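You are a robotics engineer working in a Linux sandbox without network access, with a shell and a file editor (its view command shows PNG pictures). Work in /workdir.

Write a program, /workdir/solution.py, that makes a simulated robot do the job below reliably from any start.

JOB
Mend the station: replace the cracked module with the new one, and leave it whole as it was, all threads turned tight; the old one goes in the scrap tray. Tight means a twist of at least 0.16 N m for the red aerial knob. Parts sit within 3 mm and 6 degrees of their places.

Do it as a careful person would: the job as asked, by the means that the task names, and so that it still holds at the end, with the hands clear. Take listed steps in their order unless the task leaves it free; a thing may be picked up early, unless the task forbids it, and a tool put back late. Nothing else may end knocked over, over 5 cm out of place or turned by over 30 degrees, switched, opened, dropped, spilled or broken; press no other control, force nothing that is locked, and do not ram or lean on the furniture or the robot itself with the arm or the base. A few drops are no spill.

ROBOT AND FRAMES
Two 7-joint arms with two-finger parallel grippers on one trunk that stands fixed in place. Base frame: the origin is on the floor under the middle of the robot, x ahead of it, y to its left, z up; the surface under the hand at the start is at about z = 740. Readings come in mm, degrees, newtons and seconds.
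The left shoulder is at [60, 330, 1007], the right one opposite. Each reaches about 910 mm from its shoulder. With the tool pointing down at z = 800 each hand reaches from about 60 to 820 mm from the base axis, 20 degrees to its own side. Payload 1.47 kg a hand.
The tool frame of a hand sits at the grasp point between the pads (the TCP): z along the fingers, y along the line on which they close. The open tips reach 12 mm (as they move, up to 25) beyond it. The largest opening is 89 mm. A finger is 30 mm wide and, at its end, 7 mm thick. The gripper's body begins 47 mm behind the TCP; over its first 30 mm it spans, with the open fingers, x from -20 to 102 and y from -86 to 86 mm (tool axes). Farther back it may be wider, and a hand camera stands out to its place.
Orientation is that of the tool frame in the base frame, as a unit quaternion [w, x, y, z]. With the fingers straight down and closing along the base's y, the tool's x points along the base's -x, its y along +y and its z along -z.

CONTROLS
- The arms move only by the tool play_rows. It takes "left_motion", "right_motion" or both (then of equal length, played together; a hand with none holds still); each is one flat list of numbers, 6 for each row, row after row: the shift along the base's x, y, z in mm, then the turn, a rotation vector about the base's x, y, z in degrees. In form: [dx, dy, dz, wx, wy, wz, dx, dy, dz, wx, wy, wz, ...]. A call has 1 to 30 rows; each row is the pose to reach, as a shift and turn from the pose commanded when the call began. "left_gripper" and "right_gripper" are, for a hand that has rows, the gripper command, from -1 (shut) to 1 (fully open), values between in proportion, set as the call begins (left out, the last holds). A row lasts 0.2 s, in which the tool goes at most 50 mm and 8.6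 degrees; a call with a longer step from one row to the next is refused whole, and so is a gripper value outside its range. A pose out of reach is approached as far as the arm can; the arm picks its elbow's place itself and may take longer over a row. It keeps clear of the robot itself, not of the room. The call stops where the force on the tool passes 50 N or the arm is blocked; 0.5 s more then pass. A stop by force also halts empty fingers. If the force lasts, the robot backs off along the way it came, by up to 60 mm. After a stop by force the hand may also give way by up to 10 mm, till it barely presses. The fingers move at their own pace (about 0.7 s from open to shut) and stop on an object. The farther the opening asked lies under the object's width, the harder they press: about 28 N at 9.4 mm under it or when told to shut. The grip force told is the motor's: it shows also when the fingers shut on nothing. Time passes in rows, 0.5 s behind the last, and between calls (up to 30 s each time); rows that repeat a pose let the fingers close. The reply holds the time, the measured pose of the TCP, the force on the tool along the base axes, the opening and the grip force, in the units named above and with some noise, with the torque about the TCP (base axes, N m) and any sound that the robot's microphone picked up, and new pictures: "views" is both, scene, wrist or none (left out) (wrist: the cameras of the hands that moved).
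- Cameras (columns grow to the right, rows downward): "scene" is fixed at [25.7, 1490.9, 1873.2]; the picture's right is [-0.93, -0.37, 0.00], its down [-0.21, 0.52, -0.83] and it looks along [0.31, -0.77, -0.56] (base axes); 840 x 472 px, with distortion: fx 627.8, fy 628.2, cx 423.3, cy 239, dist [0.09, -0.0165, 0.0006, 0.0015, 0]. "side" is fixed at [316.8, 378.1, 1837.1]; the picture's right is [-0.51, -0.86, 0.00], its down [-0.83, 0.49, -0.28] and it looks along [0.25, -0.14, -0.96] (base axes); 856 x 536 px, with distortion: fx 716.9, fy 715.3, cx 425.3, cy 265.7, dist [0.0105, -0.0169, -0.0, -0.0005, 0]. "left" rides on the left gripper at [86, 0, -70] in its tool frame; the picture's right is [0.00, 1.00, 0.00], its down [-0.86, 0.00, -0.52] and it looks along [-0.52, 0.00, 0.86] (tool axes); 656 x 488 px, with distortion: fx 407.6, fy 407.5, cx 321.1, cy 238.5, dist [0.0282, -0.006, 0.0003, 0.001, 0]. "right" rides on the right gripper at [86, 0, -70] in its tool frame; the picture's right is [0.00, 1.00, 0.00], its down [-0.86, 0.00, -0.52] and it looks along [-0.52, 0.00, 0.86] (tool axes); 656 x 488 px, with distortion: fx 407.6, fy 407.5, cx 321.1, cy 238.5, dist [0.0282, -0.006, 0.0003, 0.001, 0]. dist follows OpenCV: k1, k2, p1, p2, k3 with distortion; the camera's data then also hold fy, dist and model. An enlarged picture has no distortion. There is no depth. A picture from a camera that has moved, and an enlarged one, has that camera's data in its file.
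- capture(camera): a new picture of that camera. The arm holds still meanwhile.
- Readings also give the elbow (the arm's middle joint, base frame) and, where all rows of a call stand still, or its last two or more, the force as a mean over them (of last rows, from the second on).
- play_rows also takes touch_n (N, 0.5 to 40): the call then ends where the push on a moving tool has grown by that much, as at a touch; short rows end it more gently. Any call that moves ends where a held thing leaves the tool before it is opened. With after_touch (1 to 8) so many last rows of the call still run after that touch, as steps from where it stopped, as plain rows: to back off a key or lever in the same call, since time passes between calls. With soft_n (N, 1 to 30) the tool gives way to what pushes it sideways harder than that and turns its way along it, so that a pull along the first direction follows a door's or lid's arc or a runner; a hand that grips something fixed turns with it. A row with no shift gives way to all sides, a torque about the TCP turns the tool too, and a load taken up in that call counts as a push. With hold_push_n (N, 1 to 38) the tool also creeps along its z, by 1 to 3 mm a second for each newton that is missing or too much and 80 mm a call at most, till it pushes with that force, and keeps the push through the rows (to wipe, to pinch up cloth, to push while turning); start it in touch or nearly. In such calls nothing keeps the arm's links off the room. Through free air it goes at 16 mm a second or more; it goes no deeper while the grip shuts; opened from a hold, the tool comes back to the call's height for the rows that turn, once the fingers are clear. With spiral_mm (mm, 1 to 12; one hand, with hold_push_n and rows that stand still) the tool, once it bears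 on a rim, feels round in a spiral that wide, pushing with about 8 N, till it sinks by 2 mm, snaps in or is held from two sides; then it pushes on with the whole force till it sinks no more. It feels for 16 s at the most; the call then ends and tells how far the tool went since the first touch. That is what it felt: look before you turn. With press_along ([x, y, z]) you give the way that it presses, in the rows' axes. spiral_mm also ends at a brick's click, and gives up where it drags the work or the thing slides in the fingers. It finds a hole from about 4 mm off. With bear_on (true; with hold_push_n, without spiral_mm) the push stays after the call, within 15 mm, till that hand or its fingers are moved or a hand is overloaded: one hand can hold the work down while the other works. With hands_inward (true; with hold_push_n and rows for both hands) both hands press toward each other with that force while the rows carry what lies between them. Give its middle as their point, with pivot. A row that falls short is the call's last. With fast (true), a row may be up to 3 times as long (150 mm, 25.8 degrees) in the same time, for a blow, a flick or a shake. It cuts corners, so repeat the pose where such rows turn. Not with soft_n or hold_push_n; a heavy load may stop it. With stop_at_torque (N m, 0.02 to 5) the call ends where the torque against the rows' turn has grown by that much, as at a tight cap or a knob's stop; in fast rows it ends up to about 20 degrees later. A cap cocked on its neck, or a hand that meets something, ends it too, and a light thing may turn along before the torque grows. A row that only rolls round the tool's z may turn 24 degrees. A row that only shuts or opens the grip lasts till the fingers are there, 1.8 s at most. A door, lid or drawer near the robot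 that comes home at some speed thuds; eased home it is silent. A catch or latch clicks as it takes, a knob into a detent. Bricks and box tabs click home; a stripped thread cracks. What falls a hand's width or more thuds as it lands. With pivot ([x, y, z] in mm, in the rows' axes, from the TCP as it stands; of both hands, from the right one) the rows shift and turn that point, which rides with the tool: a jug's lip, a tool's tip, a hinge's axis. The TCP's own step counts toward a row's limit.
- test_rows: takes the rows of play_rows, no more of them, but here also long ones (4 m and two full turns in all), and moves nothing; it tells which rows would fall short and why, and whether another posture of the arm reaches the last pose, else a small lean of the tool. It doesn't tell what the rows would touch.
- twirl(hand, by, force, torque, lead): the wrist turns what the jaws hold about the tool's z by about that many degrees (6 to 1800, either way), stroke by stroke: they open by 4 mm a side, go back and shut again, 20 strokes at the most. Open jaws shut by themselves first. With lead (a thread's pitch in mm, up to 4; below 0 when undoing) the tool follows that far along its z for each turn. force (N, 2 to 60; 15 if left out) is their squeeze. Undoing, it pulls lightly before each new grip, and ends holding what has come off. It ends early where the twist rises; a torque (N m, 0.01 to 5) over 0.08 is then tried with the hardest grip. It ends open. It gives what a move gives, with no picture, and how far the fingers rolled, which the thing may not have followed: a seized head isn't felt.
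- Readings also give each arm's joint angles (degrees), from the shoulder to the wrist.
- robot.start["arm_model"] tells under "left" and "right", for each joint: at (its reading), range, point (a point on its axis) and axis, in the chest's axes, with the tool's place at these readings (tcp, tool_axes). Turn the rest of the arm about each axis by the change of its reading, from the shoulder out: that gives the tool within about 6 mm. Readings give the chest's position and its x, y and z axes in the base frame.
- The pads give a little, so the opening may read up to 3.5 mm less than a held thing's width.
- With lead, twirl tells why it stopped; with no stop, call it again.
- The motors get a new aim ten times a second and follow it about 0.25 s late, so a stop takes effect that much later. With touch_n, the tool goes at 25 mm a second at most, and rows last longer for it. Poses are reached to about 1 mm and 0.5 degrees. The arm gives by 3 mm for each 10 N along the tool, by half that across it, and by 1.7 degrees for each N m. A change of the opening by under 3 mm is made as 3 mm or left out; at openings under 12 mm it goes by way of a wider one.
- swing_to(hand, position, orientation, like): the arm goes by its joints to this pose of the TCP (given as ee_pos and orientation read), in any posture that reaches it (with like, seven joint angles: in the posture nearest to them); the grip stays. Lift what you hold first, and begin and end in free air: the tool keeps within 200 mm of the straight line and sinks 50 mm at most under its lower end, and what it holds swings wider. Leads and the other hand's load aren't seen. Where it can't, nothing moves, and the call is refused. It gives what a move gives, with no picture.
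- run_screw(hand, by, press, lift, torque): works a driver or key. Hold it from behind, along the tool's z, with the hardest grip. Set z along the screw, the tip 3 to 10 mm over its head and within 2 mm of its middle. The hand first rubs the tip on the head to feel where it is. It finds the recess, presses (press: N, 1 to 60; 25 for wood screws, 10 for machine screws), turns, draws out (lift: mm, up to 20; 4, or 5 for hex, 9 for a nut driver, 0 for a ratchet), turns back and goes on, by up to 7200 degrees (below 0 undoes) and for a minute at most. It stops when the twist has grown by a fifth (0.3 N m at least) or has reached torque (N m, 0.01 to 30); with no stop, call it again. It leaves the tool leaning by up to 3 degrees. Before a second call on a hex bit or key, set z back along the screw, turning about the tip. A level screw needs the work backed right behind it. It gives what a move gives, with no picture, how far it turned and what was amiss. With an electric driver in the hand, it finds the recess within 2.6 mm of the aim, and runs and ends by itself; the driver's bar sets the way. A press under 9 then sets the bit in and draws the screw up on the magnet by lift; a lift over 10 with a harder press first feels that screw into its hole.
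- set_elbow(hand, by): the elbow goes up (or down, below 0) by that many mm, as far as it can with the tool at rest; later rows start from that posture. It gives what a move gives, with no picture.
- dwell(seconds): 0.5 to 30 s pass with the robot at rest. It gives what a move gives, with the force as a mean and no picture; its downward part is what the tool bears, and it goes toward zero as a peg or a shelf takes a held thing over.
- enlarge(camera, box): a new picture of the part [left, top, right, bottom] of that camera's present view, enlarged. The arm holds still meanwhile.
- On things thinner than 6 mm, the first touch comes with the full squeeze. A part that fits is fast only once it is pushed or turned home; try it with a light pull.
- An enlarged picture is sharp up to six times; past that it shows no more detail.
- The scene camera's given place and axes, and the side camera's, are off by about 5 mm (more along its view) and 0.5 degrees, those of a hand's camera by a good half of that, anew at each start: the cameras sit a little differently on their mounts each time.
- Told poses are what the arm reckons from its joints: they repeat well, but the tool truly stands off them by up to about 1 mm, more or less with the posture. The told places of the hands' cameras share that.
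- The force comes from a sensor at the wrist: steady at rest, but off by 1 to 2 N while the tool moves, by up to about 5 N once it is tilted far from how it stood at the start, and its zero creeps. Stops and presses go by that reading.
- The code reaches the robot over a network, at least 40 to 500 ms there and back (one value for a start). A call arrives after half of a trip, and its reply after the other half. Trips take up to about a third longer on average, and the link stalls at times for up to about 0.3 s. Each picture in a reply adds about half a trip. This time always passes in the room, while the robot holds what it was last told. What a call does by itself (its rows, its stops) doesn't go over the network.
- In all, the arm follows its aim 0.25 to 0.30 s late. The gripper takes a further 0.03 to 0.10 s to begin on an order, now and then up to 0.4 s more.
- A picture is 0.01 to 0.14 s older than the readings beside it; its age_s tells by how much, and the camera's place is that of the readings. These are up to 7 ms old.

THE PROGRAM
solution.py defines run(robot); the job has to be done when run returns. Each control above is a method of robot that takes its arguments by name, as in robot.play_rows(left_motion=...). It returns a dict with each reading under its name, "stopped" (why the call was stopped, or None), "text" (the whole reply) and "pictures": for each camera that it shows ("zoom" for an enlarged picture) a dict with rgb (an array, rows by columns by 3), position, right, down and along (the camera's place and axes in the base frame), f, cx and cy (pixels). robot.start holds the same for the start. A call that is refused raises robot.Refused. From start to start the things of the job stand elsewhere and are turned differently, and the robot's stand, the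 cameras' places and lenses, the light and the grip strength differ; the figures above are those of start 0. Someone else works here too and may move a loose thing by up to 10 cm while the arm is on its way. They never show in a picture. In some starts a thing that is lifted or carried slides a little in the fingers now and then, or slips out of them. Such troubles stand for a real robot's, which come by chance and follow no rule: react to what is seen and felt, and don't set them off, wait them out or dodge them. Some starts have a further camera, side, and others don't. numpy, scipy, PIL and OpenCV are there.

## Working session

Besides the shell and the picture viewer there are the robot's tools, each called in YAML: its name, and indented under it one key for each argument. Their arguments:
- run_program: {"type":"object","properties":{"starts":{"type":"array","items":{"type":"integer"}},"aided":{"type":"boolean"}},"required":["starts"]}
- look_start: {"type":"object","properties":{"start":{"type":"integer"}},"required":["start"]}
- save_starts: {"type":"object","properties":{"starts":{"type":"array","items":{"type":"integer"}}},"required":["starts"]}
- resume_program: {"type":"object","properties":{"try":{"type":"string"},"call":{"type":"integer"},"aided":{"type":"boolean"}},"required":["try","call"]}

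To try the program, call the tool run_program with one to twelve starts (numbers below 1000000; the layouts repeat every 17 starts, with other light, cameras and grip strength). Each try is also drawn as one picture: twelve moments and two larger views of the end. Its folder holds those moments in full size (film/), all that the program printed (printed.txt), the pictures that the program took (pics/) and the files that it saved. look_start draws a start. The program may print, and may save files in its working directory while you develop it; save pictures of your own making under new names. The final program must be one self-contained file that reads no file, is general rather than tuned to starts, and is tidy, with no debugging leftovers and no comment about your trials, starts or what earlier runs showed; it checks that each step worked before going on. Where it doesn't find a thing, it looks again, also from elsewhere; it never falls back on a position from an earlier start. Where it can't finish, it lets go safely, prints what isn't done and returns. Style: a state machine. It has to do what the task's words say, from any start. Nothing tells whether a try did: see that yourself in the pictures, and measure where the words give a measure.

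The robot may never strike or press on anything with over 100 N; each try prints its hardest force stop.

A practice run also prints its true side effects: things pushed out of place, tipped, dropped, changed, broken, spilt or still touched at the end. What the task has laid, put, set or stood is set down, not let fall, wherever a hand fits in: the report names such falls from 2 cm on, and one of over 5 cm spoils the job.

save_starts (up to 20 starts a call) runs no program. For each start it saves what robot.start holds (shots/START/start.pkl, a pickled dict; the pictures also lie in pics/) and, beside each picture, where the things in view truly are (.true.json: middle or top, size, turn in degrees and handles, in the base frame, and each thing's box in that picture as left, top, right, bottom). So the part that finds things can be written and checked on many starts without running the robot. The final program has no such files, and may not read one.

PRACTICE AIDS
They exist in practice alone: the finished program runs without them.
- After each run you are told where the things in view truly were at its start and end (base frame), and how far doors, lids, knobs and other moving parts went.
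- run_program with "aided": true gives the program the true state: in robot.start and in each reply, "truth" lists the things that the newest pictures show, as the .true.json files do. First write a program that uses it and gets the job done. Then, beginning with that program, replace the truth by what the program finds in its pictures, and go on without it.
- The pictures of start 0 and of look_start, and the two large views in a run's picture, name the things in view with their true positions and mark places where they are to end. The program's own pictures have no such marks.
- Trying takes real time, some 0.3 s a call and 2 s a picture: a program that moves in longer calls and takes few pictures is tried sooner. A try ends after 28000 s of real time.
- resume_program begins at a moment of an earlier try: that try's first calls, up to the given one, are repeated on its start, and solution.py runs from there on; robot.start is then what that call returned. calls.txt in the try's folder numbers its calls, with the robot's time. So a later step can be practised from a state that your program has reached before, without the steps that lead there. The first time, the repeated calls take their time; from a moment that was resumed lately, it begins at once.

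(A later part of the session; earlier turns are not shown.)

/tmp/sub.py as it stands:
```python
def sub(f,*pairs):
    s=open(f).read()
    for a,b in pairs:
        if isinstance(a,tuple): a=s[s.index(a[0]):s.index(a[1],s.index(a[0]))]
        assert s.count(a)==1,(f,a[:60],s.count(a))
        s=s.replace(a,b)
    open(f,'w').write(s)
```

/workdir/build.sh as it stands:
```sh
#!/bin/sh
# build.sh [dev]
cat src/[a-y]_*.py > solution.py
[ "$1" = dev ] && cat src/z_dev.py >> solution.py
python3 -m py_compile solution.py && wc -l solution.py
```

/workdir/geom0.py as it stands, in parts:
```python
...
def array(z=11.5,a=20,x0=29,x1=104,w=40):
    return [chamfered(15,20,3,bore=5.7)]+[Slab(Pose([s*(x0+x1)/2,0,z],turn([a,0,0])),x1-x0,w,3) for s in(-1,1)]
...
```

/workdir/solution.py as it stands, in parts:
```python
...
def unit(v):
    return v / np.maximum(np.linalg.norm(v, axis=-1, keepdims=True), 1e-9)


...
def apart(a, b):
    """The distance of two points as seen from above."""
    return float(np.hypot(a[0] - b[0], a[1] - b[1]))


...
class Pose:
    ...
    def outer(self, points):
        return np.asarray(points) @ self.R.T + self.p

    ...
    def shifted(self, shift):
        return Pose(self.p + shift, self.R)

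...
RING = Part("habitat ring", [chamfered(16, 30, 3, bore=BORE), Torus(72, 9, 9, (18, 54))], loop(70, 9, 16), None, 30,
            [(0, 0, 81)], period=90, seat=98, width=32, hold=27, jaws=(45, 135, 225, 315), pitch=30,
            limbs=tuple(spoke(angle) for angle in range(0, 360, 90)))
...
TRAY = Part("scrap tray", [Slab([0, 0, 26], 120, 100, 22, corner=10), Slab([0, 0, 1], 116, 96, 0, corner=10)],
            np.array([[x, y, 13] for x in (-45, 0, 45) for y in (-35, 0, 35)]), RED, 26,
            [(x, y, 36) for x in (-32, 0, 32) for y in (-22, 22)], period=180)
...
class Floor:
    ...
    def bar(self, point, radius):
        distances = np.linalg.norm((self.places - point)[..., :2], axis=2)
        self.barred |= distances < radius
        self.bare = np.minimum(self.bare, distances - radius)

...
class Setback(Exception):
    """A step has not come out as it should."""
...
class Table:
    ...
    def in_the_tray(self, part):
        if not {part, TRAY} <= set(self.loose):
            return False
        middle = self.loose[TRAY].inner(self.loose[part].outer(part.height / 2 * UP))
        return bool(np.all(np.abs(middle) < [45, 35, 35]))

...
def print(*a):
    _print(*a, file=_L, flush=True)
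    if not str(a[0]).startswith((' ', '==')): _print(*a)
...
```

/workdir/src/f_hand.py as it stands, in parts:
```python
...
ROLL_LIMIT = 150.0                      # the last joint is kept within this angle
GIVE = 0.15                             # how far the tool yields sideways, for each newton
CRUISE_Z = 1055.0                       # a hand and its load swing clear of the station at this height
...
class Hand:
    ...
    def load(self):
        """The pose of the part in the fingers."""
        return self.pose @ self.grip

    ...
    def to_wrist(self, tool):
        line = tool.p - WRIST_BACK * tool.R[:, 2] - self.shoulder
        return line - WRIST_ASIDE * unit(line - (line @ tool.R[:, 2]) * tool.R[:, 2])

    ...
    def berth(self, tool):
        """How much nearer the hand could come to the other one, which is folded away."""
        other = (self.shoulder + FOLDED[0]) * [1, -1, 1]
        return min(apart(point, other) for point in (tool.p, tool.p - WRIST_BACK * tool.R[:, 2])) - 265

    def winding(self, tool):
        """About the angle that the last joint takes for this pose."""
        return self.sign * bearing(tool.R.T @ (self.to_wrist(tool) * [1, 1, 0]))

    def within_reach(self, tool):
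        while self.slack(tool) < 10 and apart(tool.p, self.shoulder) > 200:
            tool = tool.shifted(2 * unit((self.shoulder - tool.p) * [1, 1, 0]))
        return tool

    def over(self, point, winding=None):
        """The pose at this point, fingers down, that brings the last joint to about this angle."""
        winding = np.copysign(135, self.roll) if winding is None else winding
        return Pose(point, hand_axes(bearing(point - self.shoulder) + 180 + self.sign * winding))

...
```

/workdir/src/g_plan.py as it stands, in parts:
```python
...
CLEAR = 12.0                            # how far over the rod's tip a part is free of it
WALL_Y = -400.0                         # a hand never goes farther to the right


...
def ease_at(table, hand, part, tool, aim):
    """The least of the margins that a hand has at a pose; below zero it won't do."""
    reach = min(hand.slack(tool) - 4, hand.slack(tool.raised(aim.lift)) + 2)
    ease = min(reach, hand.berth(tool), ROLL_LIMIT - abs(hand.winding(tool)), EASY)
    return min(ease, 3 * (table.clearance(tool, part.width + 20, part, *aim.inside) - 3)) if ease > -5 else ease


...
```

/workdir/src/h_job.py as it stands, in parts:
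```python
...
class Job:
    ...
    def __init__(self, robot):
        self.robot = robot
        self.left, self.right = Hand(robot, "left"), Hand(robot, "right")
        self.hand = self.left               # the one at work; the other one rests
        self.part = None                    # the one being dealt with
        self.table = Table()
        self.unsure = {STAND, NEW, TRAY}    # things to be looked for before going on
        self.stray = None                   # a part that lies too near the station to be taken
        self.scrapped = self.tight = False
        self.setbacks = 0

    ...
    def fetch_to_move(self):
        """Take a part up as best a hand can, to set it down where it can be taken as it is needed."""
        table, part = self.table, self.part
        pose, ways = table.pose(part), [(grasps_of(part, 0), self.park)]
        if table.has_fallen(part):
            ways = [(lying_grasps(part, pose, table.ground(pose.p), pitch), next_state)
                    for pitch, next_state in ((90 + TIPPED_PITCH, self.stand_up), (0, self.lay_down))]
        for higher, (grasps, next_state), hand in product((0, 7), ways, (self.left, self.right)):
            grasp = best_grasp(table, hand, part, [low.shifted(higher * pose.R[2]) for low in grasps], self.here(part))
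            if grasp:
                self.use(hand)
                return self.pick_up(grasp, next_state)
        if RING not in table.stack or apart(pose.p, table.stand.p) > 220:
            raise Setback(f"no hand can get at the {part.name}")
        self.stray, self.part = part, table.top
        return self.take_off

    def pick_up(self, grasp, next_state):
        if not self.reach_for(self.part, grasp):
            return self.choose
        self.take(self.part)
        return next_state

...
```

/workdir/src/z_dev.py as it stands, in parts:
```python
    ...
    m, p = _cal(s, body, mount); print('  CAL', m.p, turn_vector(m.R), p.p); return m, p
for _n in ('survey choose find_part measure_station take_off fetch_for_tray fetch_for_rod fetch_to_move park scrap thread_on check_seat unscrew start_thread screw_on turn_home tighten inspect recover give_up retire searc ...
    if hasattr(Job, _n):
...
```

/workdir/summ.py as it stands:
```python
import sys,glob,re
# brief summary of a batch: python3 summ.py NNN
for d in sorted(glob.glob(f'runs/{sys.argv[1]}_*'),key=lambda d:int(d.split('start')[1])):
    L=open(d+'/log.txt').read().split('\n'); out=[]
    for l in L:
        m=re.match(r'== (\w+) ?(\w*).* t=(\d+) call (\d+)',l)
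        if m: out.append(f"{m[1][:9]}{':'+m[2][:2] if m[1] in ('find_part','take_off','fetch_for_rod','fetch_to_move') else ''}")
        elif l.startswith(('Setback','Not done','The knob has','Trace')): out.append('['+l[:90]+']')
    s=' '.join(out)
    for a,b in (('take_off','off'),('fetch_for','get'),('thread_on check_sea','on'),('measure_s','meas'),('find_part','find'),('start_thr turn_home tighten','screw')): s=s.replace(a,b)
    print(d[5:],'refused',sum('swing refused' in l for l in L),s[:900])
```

run_program:
  starts: [9]

```text
start 9: the program ran to its end; ended at 91 s after 30 calls; force stops 0; side effects: pressed on wallx- with the arm or base; picture: runs/046_start9/film.png
truly, at the start (base frame, mm): station stand middle [709.0, 210.0, 840.0], turned -60.0 degrees; engine module middle [709.0, 210.0, 795.0], turned -60.0 degrees; new module middle [491.0, 62.0, 760.0], turned 45.0 degrees; habitat ring middle [709.0, 210.0, 860.0], turned -60.0 degrees; crew module middle [709.0, 210.0, 889.0], turned -60.0 degrees; solar array middle [709.0, 210.0, 912.0], turned -60.0 degrees; red aerial knob middle [709.0, 210.0, 938.0], turned -60.0 degrees; cracked module middle [709.0, 210.0, 826.0], turned -60.0 degrees; scrap tray top [634.0, -82.0, 752.0], turned -94.0 degrees
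truly, at the end (base frame, mm): station stand middle [709.0, 210.0, 840.0], turned -60.0 degrees; engine module middle [709.0, 210.0, 795.0], turned -60.0 degrees; new module middle [491.0, 62.0, 760.0], turned 45.0 degrees; habitat ring middle [709.0, 210.0, 860.0], turned -60.0 degrees; crew module middle [709.0, 210.0, 889.0], turned -60.0 degrees; solar array middle [709.0, 210.0, 912.0], turned -60.0 degrees; red aerial knob middle [709.0, 210.0, 938.0], turned -60.0 degrees; cracked module middle [709.0, 210.0, 826.0], turned -60.0 degrees; scrap tray top [634.0, -82.0, 752.0], turned -94.0 degrees; scrap tray middle [634.0, -82.0, 761.0], turned -94.0 degrees
>> (344, -145) 0 45 r=263 b=33 [ 344 -145 1054] elbow [-48, -314, 1283] [2, -30, 23, 128, 11, 80, 32]
>>    down [ 344 -145  830] elbow [38, -303, 1302] [2, -12, 32, 154, 11, 37, 36]
>>    up [ 344 -145 1055] elbow [-48, -317, 1284] [3, -30, 22, 128, 11, 80, 33]
>> (300, -265) 0 -135 r=173 b=15 [ 299 -264 1054] elbow [-103, -392, 1247] [20, -46, -3, 140, -2, 86, -131]
>>    down [ 299 -265  830] elbow [-44, -372, 1283] [19, -32, -5, 170, -4, 41, -131]
>>    up [ 299 -265 1055] elbow [-104, -392, 1246] [19, -46, -2, 140, -2, 85, -132]
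>> (300, -265) 30 -118 r=158 b=58 [ 300 -264 1054] elbow [-159, -364, 1203] [13, -58, 19, 150, -12, 77, -106]
>> fail (300, -265) 30 the right arm was stopped in row 1 (right hand): the arm was blocked (forearm on something outside); the commanded pose is now the measured one
>>  [ 302 -273 1057] elbow [-129, -419, 1219] [27, -54, 9, 149, -22, 81, -95]
>> (300, -265) -30 -118 r=264 b=-13 [ 299 -264 1055] elbow [-39, -367, 1285] [13, -30, -14, 131, 15, 98, -131]
>>    down [ 300 -264  830] elbow [51, -349, 1303] [16, -12, -18, 155, 20, 59, -147]
>>    up [ 299 -265 1055] elbow [-37, -366, 1285] [13, -30, -14, 131, 15, 98, -131]
>> (300, -265) 30 0 r=306 b=15 [ 300 -264 1055] elbow [16, -343, 1301] [16, -19, -1, 120, 0, 108, 0]
>>    down [ 299 -264  830] elbow [91, -321, 1303] [16, -3, 0, 145, 0, 68, 0]
>>    up [ 300 -264 1054] elbow [16, -343, 1301] [15, -19, 0, 120, 0, 107, 0]
>> (250, -150) 0 45 r=186 b=43 [ 250 -149 1054] elbow [-126, -339, 1238] [9, -48, 22, 137, 16, 87, 25]
>>    down [ 249 -150  829] elbow [-70, -327, 1275] [12, -33, 36, 167, 27, 44, 24]
>>    up [ 250 -149 1054] elbow [-125, -343, 1239] [9, -48, 21, 138, 16, 87, 25]
>> (330, -80) 0 135 r=292 b=43 [ 330  -79 1055] elbow [-30, -307, 1289] [3, -26, 31, 123, 13, 79, 122]
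>>    down [330 -79 830] elbow [61, -294, 1302] [0, -7, 43, 148, 8, 37, 128]
>>    up [ 330  -80 1054] elbow [-31, -307, 1288] [2, -26, 32, 123, 13, 79, 121]
```

```bash
cd /workdir && cat > /tmp/e2.py <<'E'
exec(open('/tmp/sub.py').read())
sub('src/f_hand.py',
 ("    def winding(self, tool):",'''    def elbow_room(self, tool):
        """How much farther to the right the elbow could go; it swings back and out as the hand comes near."""
        wrist = self.to_wrist(tool)[:2]
        return self.shoulder[1] - (350 - np.linalg.norm(wrist)) * max(unit(wrist)[1], 0.4) - (WALL_Y + 15)

    def winding(self, tool):'''),
 ("""            tool = tool.shifted(2 * unit((self.shoulder - tool.p) * [1, 1, 0]))
""","""            tool = tool.shifted(2 * unit((self.shoulder - tool.p) * [1, 1, 0]))
        while self.elbow_room(tool) < 0:
            tool = tool.shifted([2, 0, 0])
"""),
 ("GIVE = 0.15 ","WALL_Y = -400.0                         # no part of an arm goes farther to the right\nGIVE = 0.15 "),
)
sub('src/g_plan.py',
 ("WALL_Y = -400.0                         # a hand never goes farther to the right\n",""),
 ("ease = min(reach, hand.berth(tool), ROLL_LIMIT","ease = min(reach, hand.berth(tool), hand.elbow_room(tool), ROLL_LIMIT"),
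)
E
python3 /tmp/e2.py; awk 'length>120' src/[a-h]*.py; ./build.sh && cat > /tmp/t.py <<'E'
import pickle,numpy as np
exec(open('/workdir/solution.py').read())
class R: start=pickle.load(open('/workdir/shots/1000/start.pkl','rb'))
h=Hand(R,'right')
for xy in ((344,-145),(300,-265),(189,-146),(364,-146),(348,-78),(424,-187),(321,-266),(349,-195),(450,-230)):
    g=h.over(np.array([*xy,1055.]),45); print(xy,round(h.elbow_room(g)),h.within_reach(g).p)
E
python3 /tmp/t.py
```

```text
1763 solution.py
(344, -145) 7 [ 344. -145. 1055.]
(300, -265) -16 [ 342. -265. 1055.]
(189, -146) -110 [ 333. -146. 1055.]
(364, -146) 18 [ 364. -146. 1055.]
(348, -78) 26 [ 348.  -78. 1055.]
(424, -187) 41 [ 424. -187. 1055.]
(321, -266) -8 [ 343. -266. 1055.]
(349, -195) 10 [ 349. -195. 1055.]
(450, -230) 46 [ 450. -230. 1055.]
```

```bash
cd /workdir && ./build.sh dev && cat x_drop.py >> solution.py
```

```text
1841 solution.py
```

run_program:
  starts: [204,228,213,221,222,223,224,225,226,227,229,231]
  aided: true

```text
start 204: the program ran to its end; ended at 861 s after 413 calls; force stops 0; side effects: none; picture: runs/047_start204/film.png
truly, at the start (base frame, mm): station stand middle [615.0, 272.0, 840.0], turned -93.0 degrees; engine module middle [615.0, 272.0, 795.0], turned -93.0 degrees; new module middle [461.0, 126.0, 768.0], turned -102.0 degrees; habitat ring middle [615.0, 272.0, 860.0], turned -93.0 degrees; crew module middle [615.0, 272.0, 889.0], turned -93.0 degrees; solar array middle [615.0, 272.0, 912.0], turned -93.0 degrees; red aerial knob middle [615.0, 272.0, 938.0], turned -93.0 degrees; cracked module middle [615.0, 272.0, 826.0], turned -93.0 degrees; scrap tray top [569.0, -28.0, 752.0], turned -89.0 degrees
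truly, at the end (base frame, mm): station stand middle [615.0, 272.0, 840.0], turned -94.0 degrees; engine module middle [615.0, 271.0, 795.0], turned -94.0 degrees; new module middle [615.0, 272.0, 826.0], turned -104.0 degrees; habitat ring middle [615.0, 272.0, 859.0], turned -94.0 degrees; crew module middle [615.0, 272.0, 889.0], turned -94.0 degrees; solar array middle [615.0, 272.0, 912.0], turned -94.0 degrees; red aerial knob middle [615.0, 272.0, 938.0], turned -57.0 degrees; cracked module middle [571.0, -27.0, 772.0], turned -92.0 degrees; scrap tray top [569.0, -28.0, 752.0], turned -89.0 degrees
PLAN [('aerial knob', 0, 'here'), ('solar array', 0, 'mid')]
DROP aerial knob here [615 272 945]
Setback in unscrew: the aerial knob has slipped out of the fingers
DROP mid solar array
Setback in take_off: the solar array has slipped out of the fingers
The knob is turned to 0.27 N m
The station is mended
END robot time 860.9 real 1277.554063796997 calls 413

start 228: the program ran to its end; ended at 1039 s after 454 calls; force stops 0; side effects: none; picture: runs/047_start228/film.png
truly, at the start (base frame, mm): station stand middle [705.0, 106.0, 840.0], turned -106.0 degrees; engine module middle [705.0, 106.0, 795.0], turned -106.0 degrees; new module middle [606.0, -136.0, 768.0], turned -14.0 degrees; habitat ring middle [705.0, 106.0, 859.0], turned -106.0 degrees; crew module middle [705.0, 106.0, 889.0], turned -106.0 degrees; solar array middle [705.0, 106.0, 912.0], turned -106.0 degrees; red aerial knob middle [705.0, 106.0, 938.0], turned -106.0 degrees; cracked module middle [705.0, 106.0, 826.0], turned -106.0 degrees; scrap tray top [716.0, -242.0, 752.0], turned -87.0 degrees
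truly, at the end (base frame, mm): station stand middle [704.0, 106.0, 840.0], turned -105.0 degrees; engine module middle [704.0, 106.0, 795.0], turned -106.0 degrees; new module middle [705.0, 106.0, 826.0], turned -15.0 degrees; habitat ring middle [705.0, 106.0, 859.0], turned -106.0 degrees; crew module middle [705.0, 106.0, 889.0], turned 156.0 degrees; solar array middle [705.0, 106.0, 912.0], turned -106.0 degrees; red aerial knob middle [704.0, 106.0, 938.0], turned -78.0 degrees; cracked module middle [716.0, -242.0, 772.0], turned -104.0 degrees; scrap tray top [716.0, -242.0, 752.0], turned -87.0 degrees
PLAN [('aerial knob', 0, 'here'), ('crew module', 1, 'tumble')]
DROP aerial knob here [705 106 944]
Setback in unscrew: the aerial knob has slipped out of the fingers
DROP crew module tumble [511 243 826]
Setback in fetch_for_rod: the crew module has slipped out of the fingers
The knob is turned to 0.27 N m
The station is mended
END robot time 1038.5 real 1427.6097238063812 calls 454

start 213: the program ran to its end; ended at 1065 s after 467 calls; force stops 0; side effects: none; picture: runs/047_start213/film.png
truly, at the start (base frame, mm): station stand middle [709.0, 210.0, 840.0], turned -60.0 degrees; engine module middle [709.0, 210.0, 795.0], turned -60.0 degrees; new module middle [491.0, 62.0, 760.0], turned 45.0 degrees; habitat ring middle [709.0, 210.0, 860.0], turned -60.0 degrees; crew module middle [709.0, 210.0, 889.0], turned -60.0 degrees; solar array middle [709.0, 210.0, 912.0], turned -60.0 degrees; red aerial knob middle [709.0, 210.0, 938.0], turned -60.0 degrees; cracked module middle [709.0, 210.0, 826.0], turned -60.0 degrees; scrap tray top [634.0, -82.0, 752.0], turned -94.0 degrees
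truly, at the end (base frame, mm): station stand middle [709.0, 209.0, 840.0], turned -61.0 degrees; engine module middle [709.0, 209.0, 795.0], turned -61.0 degrees; new module middle [709.0, 209.0, 826.0], turned 87.0 degrees; habitat ring middle [709.0, 209.0, 859.0], turned -61.0 degrees; crew module middle [709.0, 209.0, 889.0], turned -61.0 degrees; solar array middle [709.0, 209.0, 912.0], turned -61.0 degrees; red aerial knob middle [709.0, 209.0, 938.0], turned -28.0 degrees; cracked module middle [637.0, -83.0, 772.0], turned -60.0 degrees; scrap tray top [634.0, -82.0, 752.0], turned -94.0 degrees
PLAN [('aerial knob', 1, 'high'), ('new module', 1, 'here')]
DROP new module here [491  60 794]
Setback in fetch_for_rod: the new module has slipped out of the fingers
DROP aerial knob high [ 468  236 1027]
Setback in fetch_for_rod: the aerial knob has slipped out of the fingers
The knob is turned to 0.27 N m
The station is mended
END robot time 1065.1 real 1413.3823685646057 calls 467

start 221: the program ran to its end; ended at 920 s after 376 calls; force stops 0; side effects: none; picture: runs/047_start221/film.png
truly, at the start (base frame, mm): station stand middle [615.0, 272.0, 840.0], turned -93.0 degrees; engine module middle [615.0, 272.0, 795.0], turned -93.0 degrees; new module middle [461.0, 126.0, 768.0], turned -102.0 degrees; habitat ring middle [615.0, 272.0, 860.0], turned -93.0 degrees; crew module middle [615.0, 272.0, 889.0], turned -93.0 degrees; solar array middle [615.0, 272.0, 912.0], turned -93.0 degrees; red aerial knob middle [615.0, 272.0, 938.0], turned -93.0 degrees; cracked module middle [615.0, 272.0, 826.0], turned -93.0 degrees; scrap tray top [569.0, -28.0, 752.0], turned -89.0 degrees; station board middle [602.0, 262.0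, 744.0], turned -89.0 degrees
truly, at the end (base frame, mm): station stand middle [615.0, 272.0, 840.0], turned -93.0 degrees; engine module middle [615.0, 272.0, 795.0], turned -93.0 degrees; new module middle [615.0, 272.0, 826.0], turned -93.0 degrees; habitat ring middle [615.0, 272.0, 859.0], turned -93.0 degrees; crew module middle [616.0, 272.0, 889.0], turned -81.0 degrees; solar array middle [616.0, 272.0, 912.0], turned -93.0 degrees; red aerial knob middle [615.0, 272.0, 938.0], turned 138.0 degrees; cracked module middle [570.0, -28.0, 772.0], turned -95.0 degrees; scrap tray top [569.0, -28.0, 752.0], turned -89.0 degrees
PLAN [('aerial knob', 1, 'high'), ('new module', 1, 'here')]
DROP new module here [461 126 802]
Setback in fetch_for_rod: the new module has slipped out of the fingers
DROP aerial knob high [ 363  267 1028]
Setback in fetch_for_rod: the aerial knob has slipped out of the fingers
The knob is turned to 0.27 N m
The station is mended
END robot time 920.3 real 1266.1861896514893 calls 376

start 222: the program ran to its end; ended at 826 s after 400 calls; force stops 0; side effects: none; picture: runs/047_start222/film.png
truly, at the start (base frame, mm): station stand middle [561.0, 235.0, 840.0], turned -134.0 degrees; engine module middle [561.0, 235.0, 795.0], turned -134.0 degrees; new module middle [567.0, -20.0, 768.0], turned 91.0 degrees; habitat ring middle [561.0, 235.0, 859.0], turned -134.0 degrees; crew module middle [561.0, 235.0, 889.0], turned -134.0 degrees; solar array middle [561.0, 235.0, 912.0], turned -134.0 degrees; red aerial knob middle [561.0, 235.0, 938.0], turned -134.0 degrees; cracked module middle [561.0, 235.0, 826.0], turned -134.0 degrees; scrap tray top [566.0, -143.0, 752.0], turned -91.0 degrees
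truly, at the end (base frame, mm): station stand middle [561.0, 235.0, 840.0], turned -134.0 degrees; engine module middle [561.0, 235.0, 795.0], turned -134.0 degrees; new module middle [561.0, 235.0, 826.0], turned 91.0 degrees; habitat ring middle [561.0, 235.0, 859.0], turned -134.0 degrees; crew module middle [561.0, 235.0, 889.0], turned -131.0 degrees; solar array middle [561.0, 235.0, 912.0], turned -134.0 degrees; red aerial knob middle [561.0, 235.0, 938.0], turned -124.0 degrees; cracked module middle [568.0, -144.0, 772.0], turned 121.0 degrees; scrap tray top [566.0, -143.0, 752.0], turned -91.0 degrees
PLAN [('aerial knob', 1, 'tumble'), ('crew module', 1, 'here')]
DROP crew module here [380  84 794]
Setback in fetch_for_rod: the crew module has slipped out of the fingers
DROP aerial knob tumble [312 183 827]
Setback in fetch_for_rod: the aerial knob has slipped out of the fingers
The knob is turned to 0.27 N m
The station is mended
END robot time 825.8 real 1179.96297621727 calls 400

start 223: the program ran to its end; ended at 939 s after 384 calls; force stops 0; side effects: none; picture: runs/047_start223/film.png
truly, at the start (base frame, mm): station stand middle [550.0, 320.0, 840.0], turned -67.0 degrees; engine module middle [550.0, 320.0, 795.0], turned -67.0 degrees; new module middle [379.0, 34.0, 760.0], turned -33.0 degrees; habitat ring middle [550.0, 320.0, 859.0], turned -67.0 degrees; crew module middle [550.0, 320.0, 889.0], turned -67.0 degrees; solar array middle [550.0, 320.0, 912.0], turned -67.0 degrees; red aerial knob middle [550.0, 320.0, 938.0], turned -67.0 degrees; cracked module middle [550.0, 320.0, 826.0], turned -67.0 degrees; scrap tray top [571.0, -12.0, 752.0], turned -88.0 degrees; station board middle [595.0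, 279.0, 744.0], turned -88.0 degrees
truly, at the end (base frame, mm): station stand middle [550.0, 320.0, 840.0], turned -66.0 degrees; engine module middle [550.0, 320.0, 795.0], turned -66.0 degrees; new module middle [550.0, 320.0, 826.0], turned -33.0 degrees; habitat ring middle [550.0, 320.0, 859.0], turned -67.0 degrees; crew module middle [550.0, 320.0, 889.0], turned -67.0 degrees; solar array middle [550.0, 320.0, 912.0], turned -67.0 degrees; red aerial knob middle [550.0, 320.0, 938.0], turned 161.0 degrees; cracked module middle [572.0, -13.0, 772.0], turned -66.0 degrees; scrap tray top [571.0, -12.0, 752.0], turned -88.0 degrees
PLAN [('aerial knob', 1, 'tumble'), ('habitat ring', 0, 'here')]
DROP habitat ring here [548 320 945]
Setback in take_off: the habitat ring has slipped out of the fingers
DROP aerial knob tumble [340 257 826]
Setback in fetch_for_rod: the aerial knob has slipped out of the fingers
The knob is turned to 0.27 N m
The station is mended
END robot time 938.7 real 1238.4245913028717 calls 384

start 224: the program ran to its end; ended at 1032 s after 440 calls; force stops 0; side effects: none; picture: runs/047_start224/film.png
truly, at the start (base frame, mm): station stand middle [606.0, 121.0, 840.0], turned -67.0 degrees; engine module middle [606.0, 121.0, 795.0], turned -67.0 degrees; new module middle [477.0, -34.0, 765.0], turned 28.0 degrees; habitat ring middle [606.0, 121.0, 859.0], turned -67.0 degrees; crew module middle [606.0, 121.0, 889.0], turned -67.0 degrees; solar array middle [606.0, 121.0, 912.0], turned -67.0 degrees; red aerial knob middle [606.0, 121.0, 938.0], turned -67.0 degrees; cracked module middle [606.0, 121.0, 826.0], turned -67.0 degrees; scrap tray top [621.0, -122.0, 752.0], turned -87.0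 degrees; scrap tray middle [621.0, -122.0, 761.0], turned -87.0 degrees
truly, at the end (base frame, mm): station stand middle [607.0, 120.0, 840.0], turned -67.0 degrees; engine module middle [607.0, 120.0, 795.0], turned -67.0 degrees; new module middle [607.0, 120.0, 826.0], turned -17.0 degrees; habitat ring middle [607.0, 120.0, 859.0], turned -68.0 degrees; crew module middle [607.0, 120.0, 889.0], turned -66.0 degrees; solar array middle [607.0, 120.0, 912.0], turned -67.0 degrees; red aerial knob middle [607.0, 120.0, 938.0], turned 75.0 degrees; cracked module middle [622.0, -123.0, 772.0], turned -67.0 degrees; scrap tray top [621.0, -122.0, 752.0], turned -87.0 degrees
PLAN [('aerial knob', 1, 'tumble'), ('new module', 1, 'here')]
DROP new module here [479 -32 800]
Setback in fetch_for_rod: the new module has slipped out of the fingers
DROP aerial knob tumble [358 169 826]
Setback in fetch_for_rod: the aerial knob has slipped out of the fingers
The knob is turned to 0.27 N m
The station is mended
END robot time 1032.0 real 1399.8619940280914 calls 438

start 225: the program ran to its end; ended at 970 s after 411 calls; force stops 0; side effects: none; picture: runs/047_start225/film.png
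truly, at the start (base frame, mm): station stand middle [592.0, 94.0, 840.0], turned -68.0 degrees; engine module middle [592.0, 94.0, 795.0], turned -68.0 degrees; new module middle [527.0, -53.0, 768.0], turned 99.0 degrees; habitat ring middle [592.0, 94.0, 860.0], turned -68.0 degrees; crew module middle [592.0, 94.0, 889.0], turned -68.0 degrees; solar array middle [592.0, 94.0, 912.0], turned -68.0 degrees; red aerial knob middle [592.0, 94.0, 938.0], turned -68.0 degrees; cracked module middle [592.0, 94.0, 826.0], turned -68.0 degrees; scrap tray top [551.0, -171.0, 752.0], turned -90.0 degrees; scrap tray middle [551.0, -171.0, 761.0], turned -90.0 degrees; station board middle [587.0, 119.0, 744.0], turned -90.0 degrees
truly, at the end (base frame, mm): station stand middle [592.0, 94.0, 840.0], turned -69.0 degrees; engine module middle [592.0, 94.0, 795.0], turned -69.0 degrees; new module middle [592.0, 94.0, 826.0], turned 114.0 degrees; habitat ring middle [592.0, 94.0, 859.0], turned -69.0 degrees; crew module middle [592.0, 94.0, 889.0], turned -80.0 degrees; solar array middle [592.0, 94.0, 912.0], turned -69.0 degrees; red aerial knob middle [592.0, 94.0, 938.0], turned 19.0 degrees; cracked module middle [551.0, -169.0, 772.0], turned -68.0 degrees; scrap tray top [551.0, -171.0, 752.0], turned -90.0 degrees
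PLAN [('aerial knob', 1, 'tumble'), ('crew module', 1, 'tumble')]
DROP crew module tumble [332 129 826]
Setback in fetch_for_rod: the crew module has slipped out of the fingers
DROP aerial knob tumble [359  32 825]
Setback in fetch_for_rod: the aerial knob has slipped out of the fingers
The knob is turned to 0.27 N m
The station is mended
END robot time 969.4 real 1324.0678188800812 calls 409

start 226: the program ran to its end; ended at 518 s after 243 calls; force stops 0; side effects: st cracked was dropped, not set down; picture: runs/047_start226/film.png
truly, at the start (base frame, mm): station stand middle [640.0, 268.0, 840.0], turned -46.0 degrees; engine module middle [640.0, 268.0, 795.0], turned -46.0 degrees; new module middle [504.0, 55.0, 768.0], turned 141.0 degrees; habitat ring middle [640.0, 268.0, 859.0], turned -46.0 degrees; crew module middle [640.0, 268.0, 889.0], turned -46.0 degrees; solar array middle [640.0, 268.0, 912.0], turned -46.0 degrees; red aerial knob middle [640.0, 268.0, 938.0], turned -46.0 degrees; cracked module middle [640.0, 268.0, 826.0], turned -46.0 degrees; scrap tray top [609.0, -111.0, 752.0], turned -92.0 degrees; scrap tray middle [609.0, -111.0, 761.0], turned -92.0 degrees; station board middle [651.0, 178.0, 744.0], turned -92.0 degrees
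truly, at the end (base frame, mm): station stand middle [640.0, 268.0, 840.0], turned -46.0 degrees; engine module middle [640.0, 268.0, 795.0], turned -46.0 degrees; new module middle [504.0, 55.0, 768.0], turned 141.0 degrees; habitat ring middle [635.0, 446.0, 762.0], turned -1.0 degrees; crew module middle [424.0, 375.0, 753.0], turned -47.0 degrees; solar array middle [666.0, 72.0, 758.0], turned -46.0 degrees; red aerial knob middle [410.0, 282.0, 756.0], turned -86.0 degrees; cracked module middle [445.0, 321.0, 763.0], turned -108.0 degrees; scrap tray top [609.0, -111.0, 752.0], turned -92.0 degrees
PLAN [('aerial knob', 1, 'tumble'), ('cracked module', 0, 'away')]
DROP cracked module away [477 294 920]
Setback in take_off: the cracked module has slipped out of the fingers
Setback in fetch_to_move: no hand can get at the cracked module
Setback in fetch_to_move: no hand can get at the cracked module
Setback in fetch_to_move: no hand can get at the cracked module
Setback in fetch_to_move: no hand can get at the cracked module
Setback in fetch_to_move: no hand can get at the cracked module
Setback in fetch_to_move: no hand can get at the cracked module
Setback in fetch_to_move: no hand can get at the cracked module
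Setback in fetch_to_move: no hand can get at the cracked module
Setback in fetch_to_move: no hand can get at the cracked module
Setback in fetch_to_move: no hand can get at the cracked module
Setback in fetch_to_move: no hand can get at the cracked module
Setback in fetch_to_move: no hand can get at the cracked module
Setback in fetch_to_move: no hand can get at the cracked module
Setback in fetch_to_move: no hand can get at the cracked module
Not done: the new module is not in its place; the habitat ring is not in its place; the crew module is not in its place; the solar array is not in its place; the aerial knob is not in its place; the cracked module is not in the tray; the knob is not turned tight
END robot time 518.2 real 770.0539705753326 calls 243

start 227: the program ran to its end; ended at 970 s after 465 calls; force stops 0; side effects: none; picture: runs/047_start227/film.png
truly, at the start (base frame, mm): station stand middle [563.0, 133.0, 840.0], turned -47.0 degrees; engine module middle [563.0, 133.0, 795.0], turned -47.0 degrees; new module middle [608.0, -1.0, 768.0], turned 78.0 degrees; habitat ring middle [563.0, 133.0, 859.0], turned -47.0 degrees; crew module middle [563.0, 133.0, 889.0], turned -47.0 degrees; solar array middle [563.0, 133.0, 912.0], turned -47.0 degrees; red aerial knob middle [563.0, 133.0, 938.0], turned -47.0 degrees; cracked module middle [563.0, 133.0, 826.0], turned -47.0 degrees; scrap tray top [621.0, -181.0, 752.0], turned -88.0 degrees
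truly, at the end (base frame, mm): station stand middle [563.0, 133.0, 840.0], turned -47.0 degrees; engine module middle [563.0, 133.0, 795.0], turned -47.0 degrees; new module middle [564.0, 133.0, 826.0], turned 75.0 degrees; habitat ring middle [564.0, 133.0, 859.0], turned -47.0 degrees; crew module middle [564.0, 133.0, 889.0], turned -47.0 degrees; solar array middle [564.0, 133.0, 912.0], turned -48.0 degrees; red aerial knob middle [563.0, 133.0, 938.0], turned 105.0 degrees; cracked module middle [630.0, -182.0, 772.0], turned 156.0 degrees; scrap tray top [622.0, -181.0, 752.0], turned -88.0 degrees
PLAN [('aerial knob', 0, 'here'), ('cracked module', 0, 'away')]
DROP aerial knob here [563 132 945]
Setback in unscrew: the aerial knob has slipped out of the fingers
DROP cracked module away [394 164 920]
Setback in take_off: the cracked module has slipped out of the fingers
The knob is turned to 0.27 N m
The station is mended
END robot time 970.4 real 1452.113130569458 calls 461

start 229: the program ran to its end; ended at 954 s after 423 calls; force stops 0; side effects: none; picture: runs/047_start229/film.png
truly, at the start (base frame, mm): station stand middle [569.0, 274.0, 840.0], turned -37.0 degrees; engine module middle [569.0, 274.0, 795.0], turned -37.0 degrees; new module middle [550.0, 113.0, 768.0], turned 134.0 degrees; habitat ring middle [569.0, 274.0, 860.0], turned -37.0 degrees; crew module middle [569.0, 274.0, 889.0], turned -37.0 degrees; solar array middle [569.0, 274.0, 912.0], turned -37.0 degrees; red aerial knob middle [569.0, 274.0, 938.0], turned -37.0 degrees; cracked module middle [569.0, 274.0, 826.0], turned -37.0 degrees; scrap tray top [575.0, -47.0, 752.0], turned -88.0 degrees; scrap tray middle [575.0, -47.0,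 761.0], turned -88.0 degrees
truly, at the end (base frame, mm): station stand middle [569.0, 275.0, 840.0], turned -37.0 degrees; engine module middle [569.0, 275.0, 795.0], turned -37.0 degrees; new module middle [569.0, 275.0, 826.0], turned -105.0 degrees; habitat ring middle [569.0, 275.0, 859.0], turned -37.0 degrees; crew module middle [569.0, 275.0, 889.0], turned -37.0 degrees; solar array middle [569.0, 275.0, 912.0], turned -37.0 degrees; red aerial knob middle [569.0, 275.0, 938.0], turned -34.0 degrees; cracked module middle [574.0, -48.0, 772.0], turned -36.0 degrees; scrap tray top [575.0, -47.0, 752.0], turned -88.0 degrees
PLAN [('aerial knob', 1, 'here'), ('new module', 1, 'tumble')]
DROP new module tumble [579 124 832]
Setback in fetch_for_rod: the new module has slipped out of the fingers
DROP aerial knob here [363 385 794]
Setback in fetch_for_rod: the aerial knob has slipped out of the fingers
The knob is turned to 0.27 N m
The station is mended
END robot time 954.4 real 1323.369734287262 calls 423

start 231: the program ran to its end; ended at 1122 s after 458 calls; force stops 0; side effects: none; picture: runs/047_start231/film.png
truly, at the start (base frame, mm): station stand middle [575.0, 126.0, 840.0], turned -81.0 degrees; engine module middle [575.0, 126.0, 795.0], turned -81.0 degrees; new module middle [435.0, -146.0, 765.0], turned 51.0 degrees; habitat ring middle [575.0, 126.0, 860.0], turned -81.0 degrees; crew module middle [575.0, 126.0, 889.0], turned -81.0 degrees; solar array middle [575.0, 126.0, 912.0], turned -81.0 degrees; red aerial knob middle [575.0, 126.0, 938.0], turned -81.0 degrees; cracked module middle [575.0, 126.0, 826.0], turned -81.0 degrees; scrap tray top [424.0, -11.0, 750.0], turned 75.0 degrees;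 scrap tray middle [423.0, -11.0, 759.0], turned 75.0 degrees
truly, at the end (base frame, mm): station stand middle [577.0, 128.0, 840.0], turned -83.0 degrees; engine module middle [577.0, 127.0, 795.0], turned -83.0 degrees; new module middle [578.0, 128.0, 826.0], turned 50.0 degrees; habitat ring middle [578.0, 128.0, 859.0], turned -84.0 degrees; crew module middle [577.0, 127.0, 889.0], turned -84.0 degrees; solar array middle [578.0, 127.0, 912.0], turned -83.0 degrees; red aerial knob middle [577.0, 128.0, 938.0], turned -90.0 degrees; cracked module middle [425.0, -14.0, 770.0], turned -80.0 degrees; scrap tray top [424.0, -11.0, 750.0], turned 75.0 degrees
PLAN [('aerial knob', 1, 'tumble'), ('solar array', 0, 'here')]
DROP solar array here [577 126 944]
Setback in take_off: the solar array has slipped out of the fingers
DROP aerial knob tumble [326 171 826]
Setback in fetch_for_rod: the aerial knob has slipped out of the fingers
The knob is turned to 0.27 N m
The station is mended
END robot time 1121.5 real 1416.1413788795471 calls 458
```

```bash
cd /workdir && ls -la solution.py && grep -n "elbow_room\|can_rest" src/*.py | cut -c1-140 && grep -n -E "^==|^DROP" runs/047_start226/log.txt | sed -n 12,24p && python3 summ.py 047 | cut -c1-420
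```

```text
-rw-r--r-- 1 agent agent 90575 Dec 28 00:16 solution.py
src/f_hand.py:108:    def elbow_room(self, tool):
src/f_hand.py:120:        while self.elbow_room(tool) < 0:
src/g_plan.py:56:    def can_rest(self, part, pose):
src/g_plan.py:132:    ease = min(reach, hand.berth(tool), hand.elbow_room(tool), ROLL_LIMIT - abs(hand.winding(tool)), EASY)
src/h_job.py:167:        return [fit for fit in fits if self.table.can_rest(part, fit.pose) and wears_its_paint(view, part, fit.pose)]
195:== take_off habitat ring t=310 call 136
205:== park habitat ring t=327 call 144
215:== take_off cracked module t=340 call 152
230:DROP cracked module away [477 294 920]
235:== recover cracked module t=374 call 168
238:== find_part cracked module t=377 call 170
257:== fetch_for_tray cracked module t=381 call 174
258:== fetch_to_move cracked module t=381 call 174
260:== recover cracked module t=381 call 174
262:== find_part cracked module t=396 call 175
269:== fetch_for_tray cracked module t=401 call 179
270:== fetch_to_move cracked module t=401 call 179
272:== recover cracked module t=401 call 179
047_start204 refused 0 survey meas find:sc find:ne unscrew [Setback in unscrew: the aerial knob has slipped out of the fingers] recover search_ro meas unscrew park meas off:so [Setback in off: the solar array has slipped out of the fingers] recover search_ro off:so park off:cr park off:ha park off:cr scrap get:ne on get:ha on get:cr on get:so on get:ae thread_on screw meas inspect retire
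047_start213 refused 0 survey meas find:sc find:ne unscrew park meas off:so park off:cr park off:ha park off:cr scrap get:ne [Setback in get_rod: the new module has slipped out of the fingers] recover find:ne get:ne on get:ha on get:cr thread_on park meas get:cr on get:so on get:ae [Setback in get_rod: the aerial knob has slipped out of the fingers] recover find:ae get:ae thread_on screw meas inspect retire
047_start221 refused 0 survey meas find:sc find:ne unscrew park meas off:so park off:cr park off:ha park off:cr scrap get:ne [Setback in get_rod: the new module has slipped out of the fingers] recover find:ne get:ne on get:ha on get:cr on get:so on get:ae [Setback in get_rod: the aerial knob has slipped out of the fingers] recover find:ae get:ae thread_on screw meas inspect retire
047_start222 refused 0 survey meas find:sc find:ne unscrew park meas off:so park off:cr park off:ha park off:cr scrap get:ne on get:ha on get:cr [Setback in get_rod: the crew module has slipped out of the fingers] recover find:cr get:cr on get:so on get:ae [Setback in get_rod: the aerial knob has slipped out of the fingers] recover find:ae get:ae fetch_to_:ae stand_up find:ae get:ae thread_on screw meas inspect retir
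047_start223 refused 0 survey meas find:sc find:ne unscrew park meas off:so park off:cr park off:ha [Setback in off: the habitat ring has slipped out of the fingers] recover search_ro off:ha park off:cr scrap get:ne on get:ha on get:cr on get:so on get:ae [Setback in get_rod: the aerial knob has slipped out of the fingers] recover find:ae get:ae thread_on screw meas inspect retire
047_start224 refused 2 survey meas find:sc find:ne unscrew park meas off:so park off:cr park off:ha park off:cr scrap get:ne [Setback in get_rod: the new module has slipped out of the fingers] recover find:ne get:ne fetch_to_:ne stand_up find:ne get:ne on get:ha on get:cr on get:so on get:ae [Setback in get_rod: the aerial knob has slipped out of the fingers] recover find:ae get:ae thread_on screw meas inspect retire
047_start225 refused 2 survey meas find:sc find:ne unscrew park meas off:so park off:cr park off:ha park off:cr park get scrap get:ne on get:ha on get:cr [Setback in get_rod: the crew module has slipped out of the fingers] recover find:cr get:cr on get:so on get:ae [Setback in get_rod: the aerial knob has slipped out of the fingers] recover find:ae get:ae thread_on screw meas inspect retire
047_start226 refused 0 survey meas find:sc find:ne unscrew park meas off:so park off:cr park off:ha park off:cr [Setback in off: the cracked module has slipped out of the fingers] recover find:cr get fetch_to_:cr [Setback in fetch_to_move: no hand can get at the cracked module] recover find:cr get fetch_to_:cr [Setback in fetch_to_move: no hand can get at the cracked module] recover find:cr get fetch_to_:cr [Setback 
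047_start227 refused 4 survey meas find:sc find:ne unscrew [Setback in unscrew: the aerial knob has slipped out of the fingers] recover search_ro meas unscrew park meas off:so park off:cr park off:ha park off:cr [Setback in off: the cracked module has slipped out of the fingers] recover find:cr get fetch_to_:cr stand_up find:cr get scrap get:ne on get:ha on get:cr on get:so on get:ae thread_on screw meas inspect reti
047_start228 refused 0 survey meas find:sc find:ne unscrew [Setback in unscrew: the aerial knob has slipped out of the fingers] recover search_ro meas unscrew park meas off:so park off:cr park off:ha park off:cr park get scrap get:ne on get:ha on get:cr [Setback in get_rod: the crew module has slipped out of the fingers] recover find:cr get:cr on get:so on get:ae thread_on screw meas inspect retire
047_start229 refused 0 survey meas find:sc find:ne unscrew park meas off:so park off:cr park off:ha park off:cr scrap get:ne [Setback in get_rod: the new module has slipped out of the fingers] recover find:ne get:ne fetch_to_:ne stand_up find:ne get:ne on get:ha on get:cr on get:so on get:ae [Setback in get_rod: the aerial knob has slipped out of the fingers] recover find:ae get:ae fetch_to_:ae stand_up find:ae get:a
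047_start231 refused 0 survey meas find:sc find:ne unscrew park meas off:so [Setback in off: the solar array has slipped out of the fingers] recover search_ro off:so park off:cr park off:ha park off:cr scrap get:ne fetch_to_:ne park get:ne on get:ha on get:cr on get:so on get:ae [Setback in get_rod: the aerial knob has slipped out of the fingers] recover find:ae get:ae fetch_to_:ae lay_down find:ae get:ae fetch_to_:a
```

View /workdir/runs/047_start226/film.png

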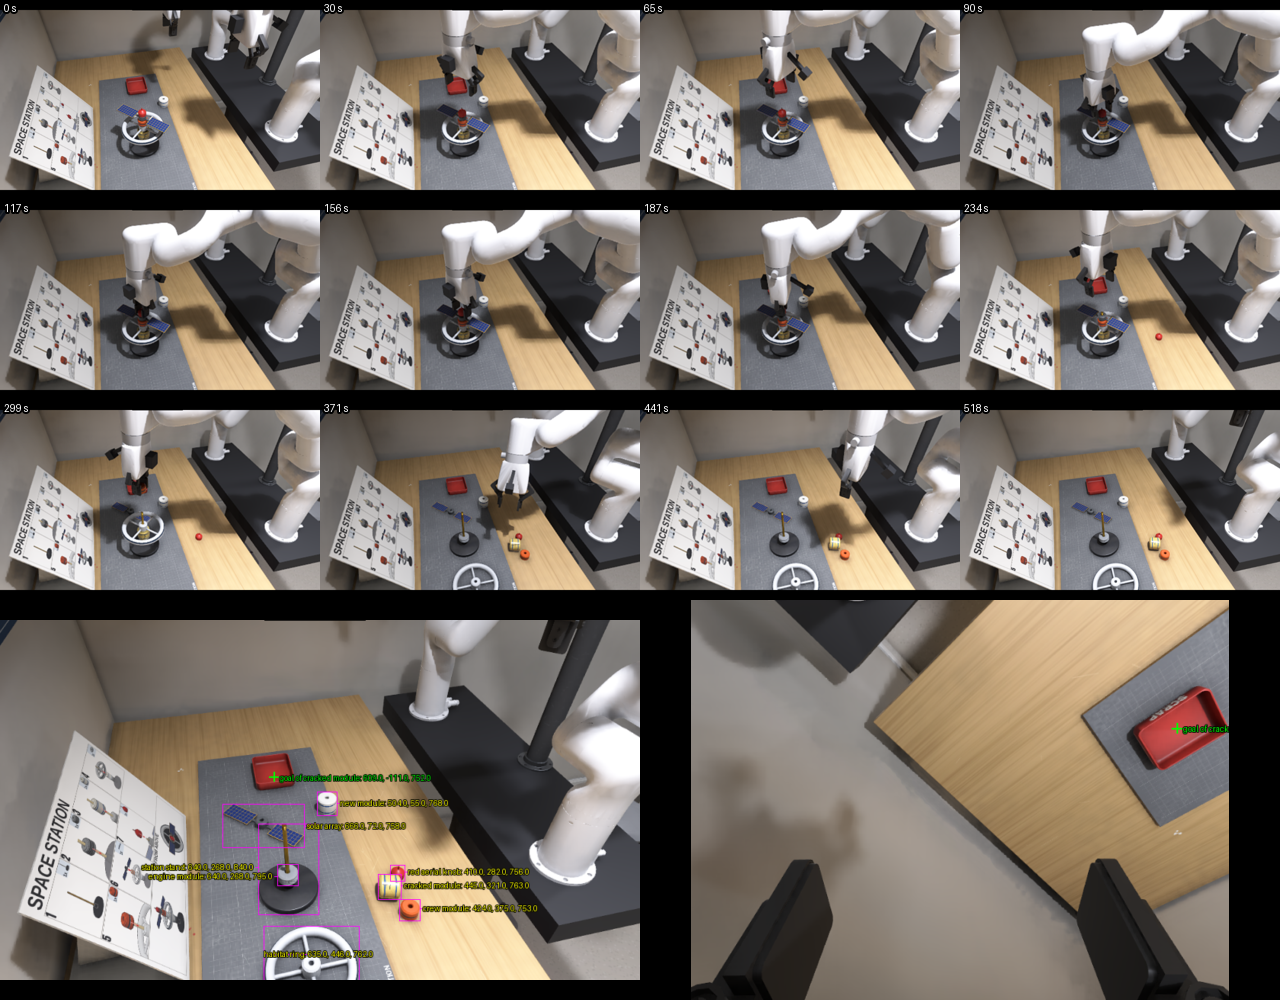

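```bash
cd /workdir && cat > /tmp/e3.py <<'E'
exec(open('/tmp/sub.py').read())
sub('src/h_job.py',
 (("        if RING not in table.stack or apart(pose.p, table.stand.p) > 220:","    def pick_up(self, grasp, next_state):"),
'''        return self.make_room

    def make_room(self):
        """Clear away what keeps the hands from a part: a part beside it, or those of the station over it."""
        table, part, place = self.table, self.part, self.table.pose(self.part).p
        gaps = {other: min(apart(pose.outer([x, y, 0]), place) - radius for x, y, radius in other.cover)
                for other, pose in table.loose.items() if other not in (part, TRAY) and not table.in_the_tray(other)}
        if not self.stray and min(gaps.values(), default=np.inf) < 70:
            table.floor.bar(place, 80)
            self.stray = min(gaps, key=gaps.get)
            return self.choose
        if RING not in table.stack or apart(place, table.stand.p) > 220:
            raise Setback(f"no hand can get at the {part.name}")
        self.stray, self.part = part, table.top
        return self.take_off

'''),
 ("# a part that lies too near the station to be taken","# a part that has to be moved before going on"),
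)
sub('src/z_dev.py',("stand_up lay_down'","stand_up lay_down make_room'"))
E
python3 /tmp/e3.py; awk 'length>120' src/[a-h]*.py; ./build.sh dev && cat x_drop.py >> solution.py
```

```text
1852 solution.py
```

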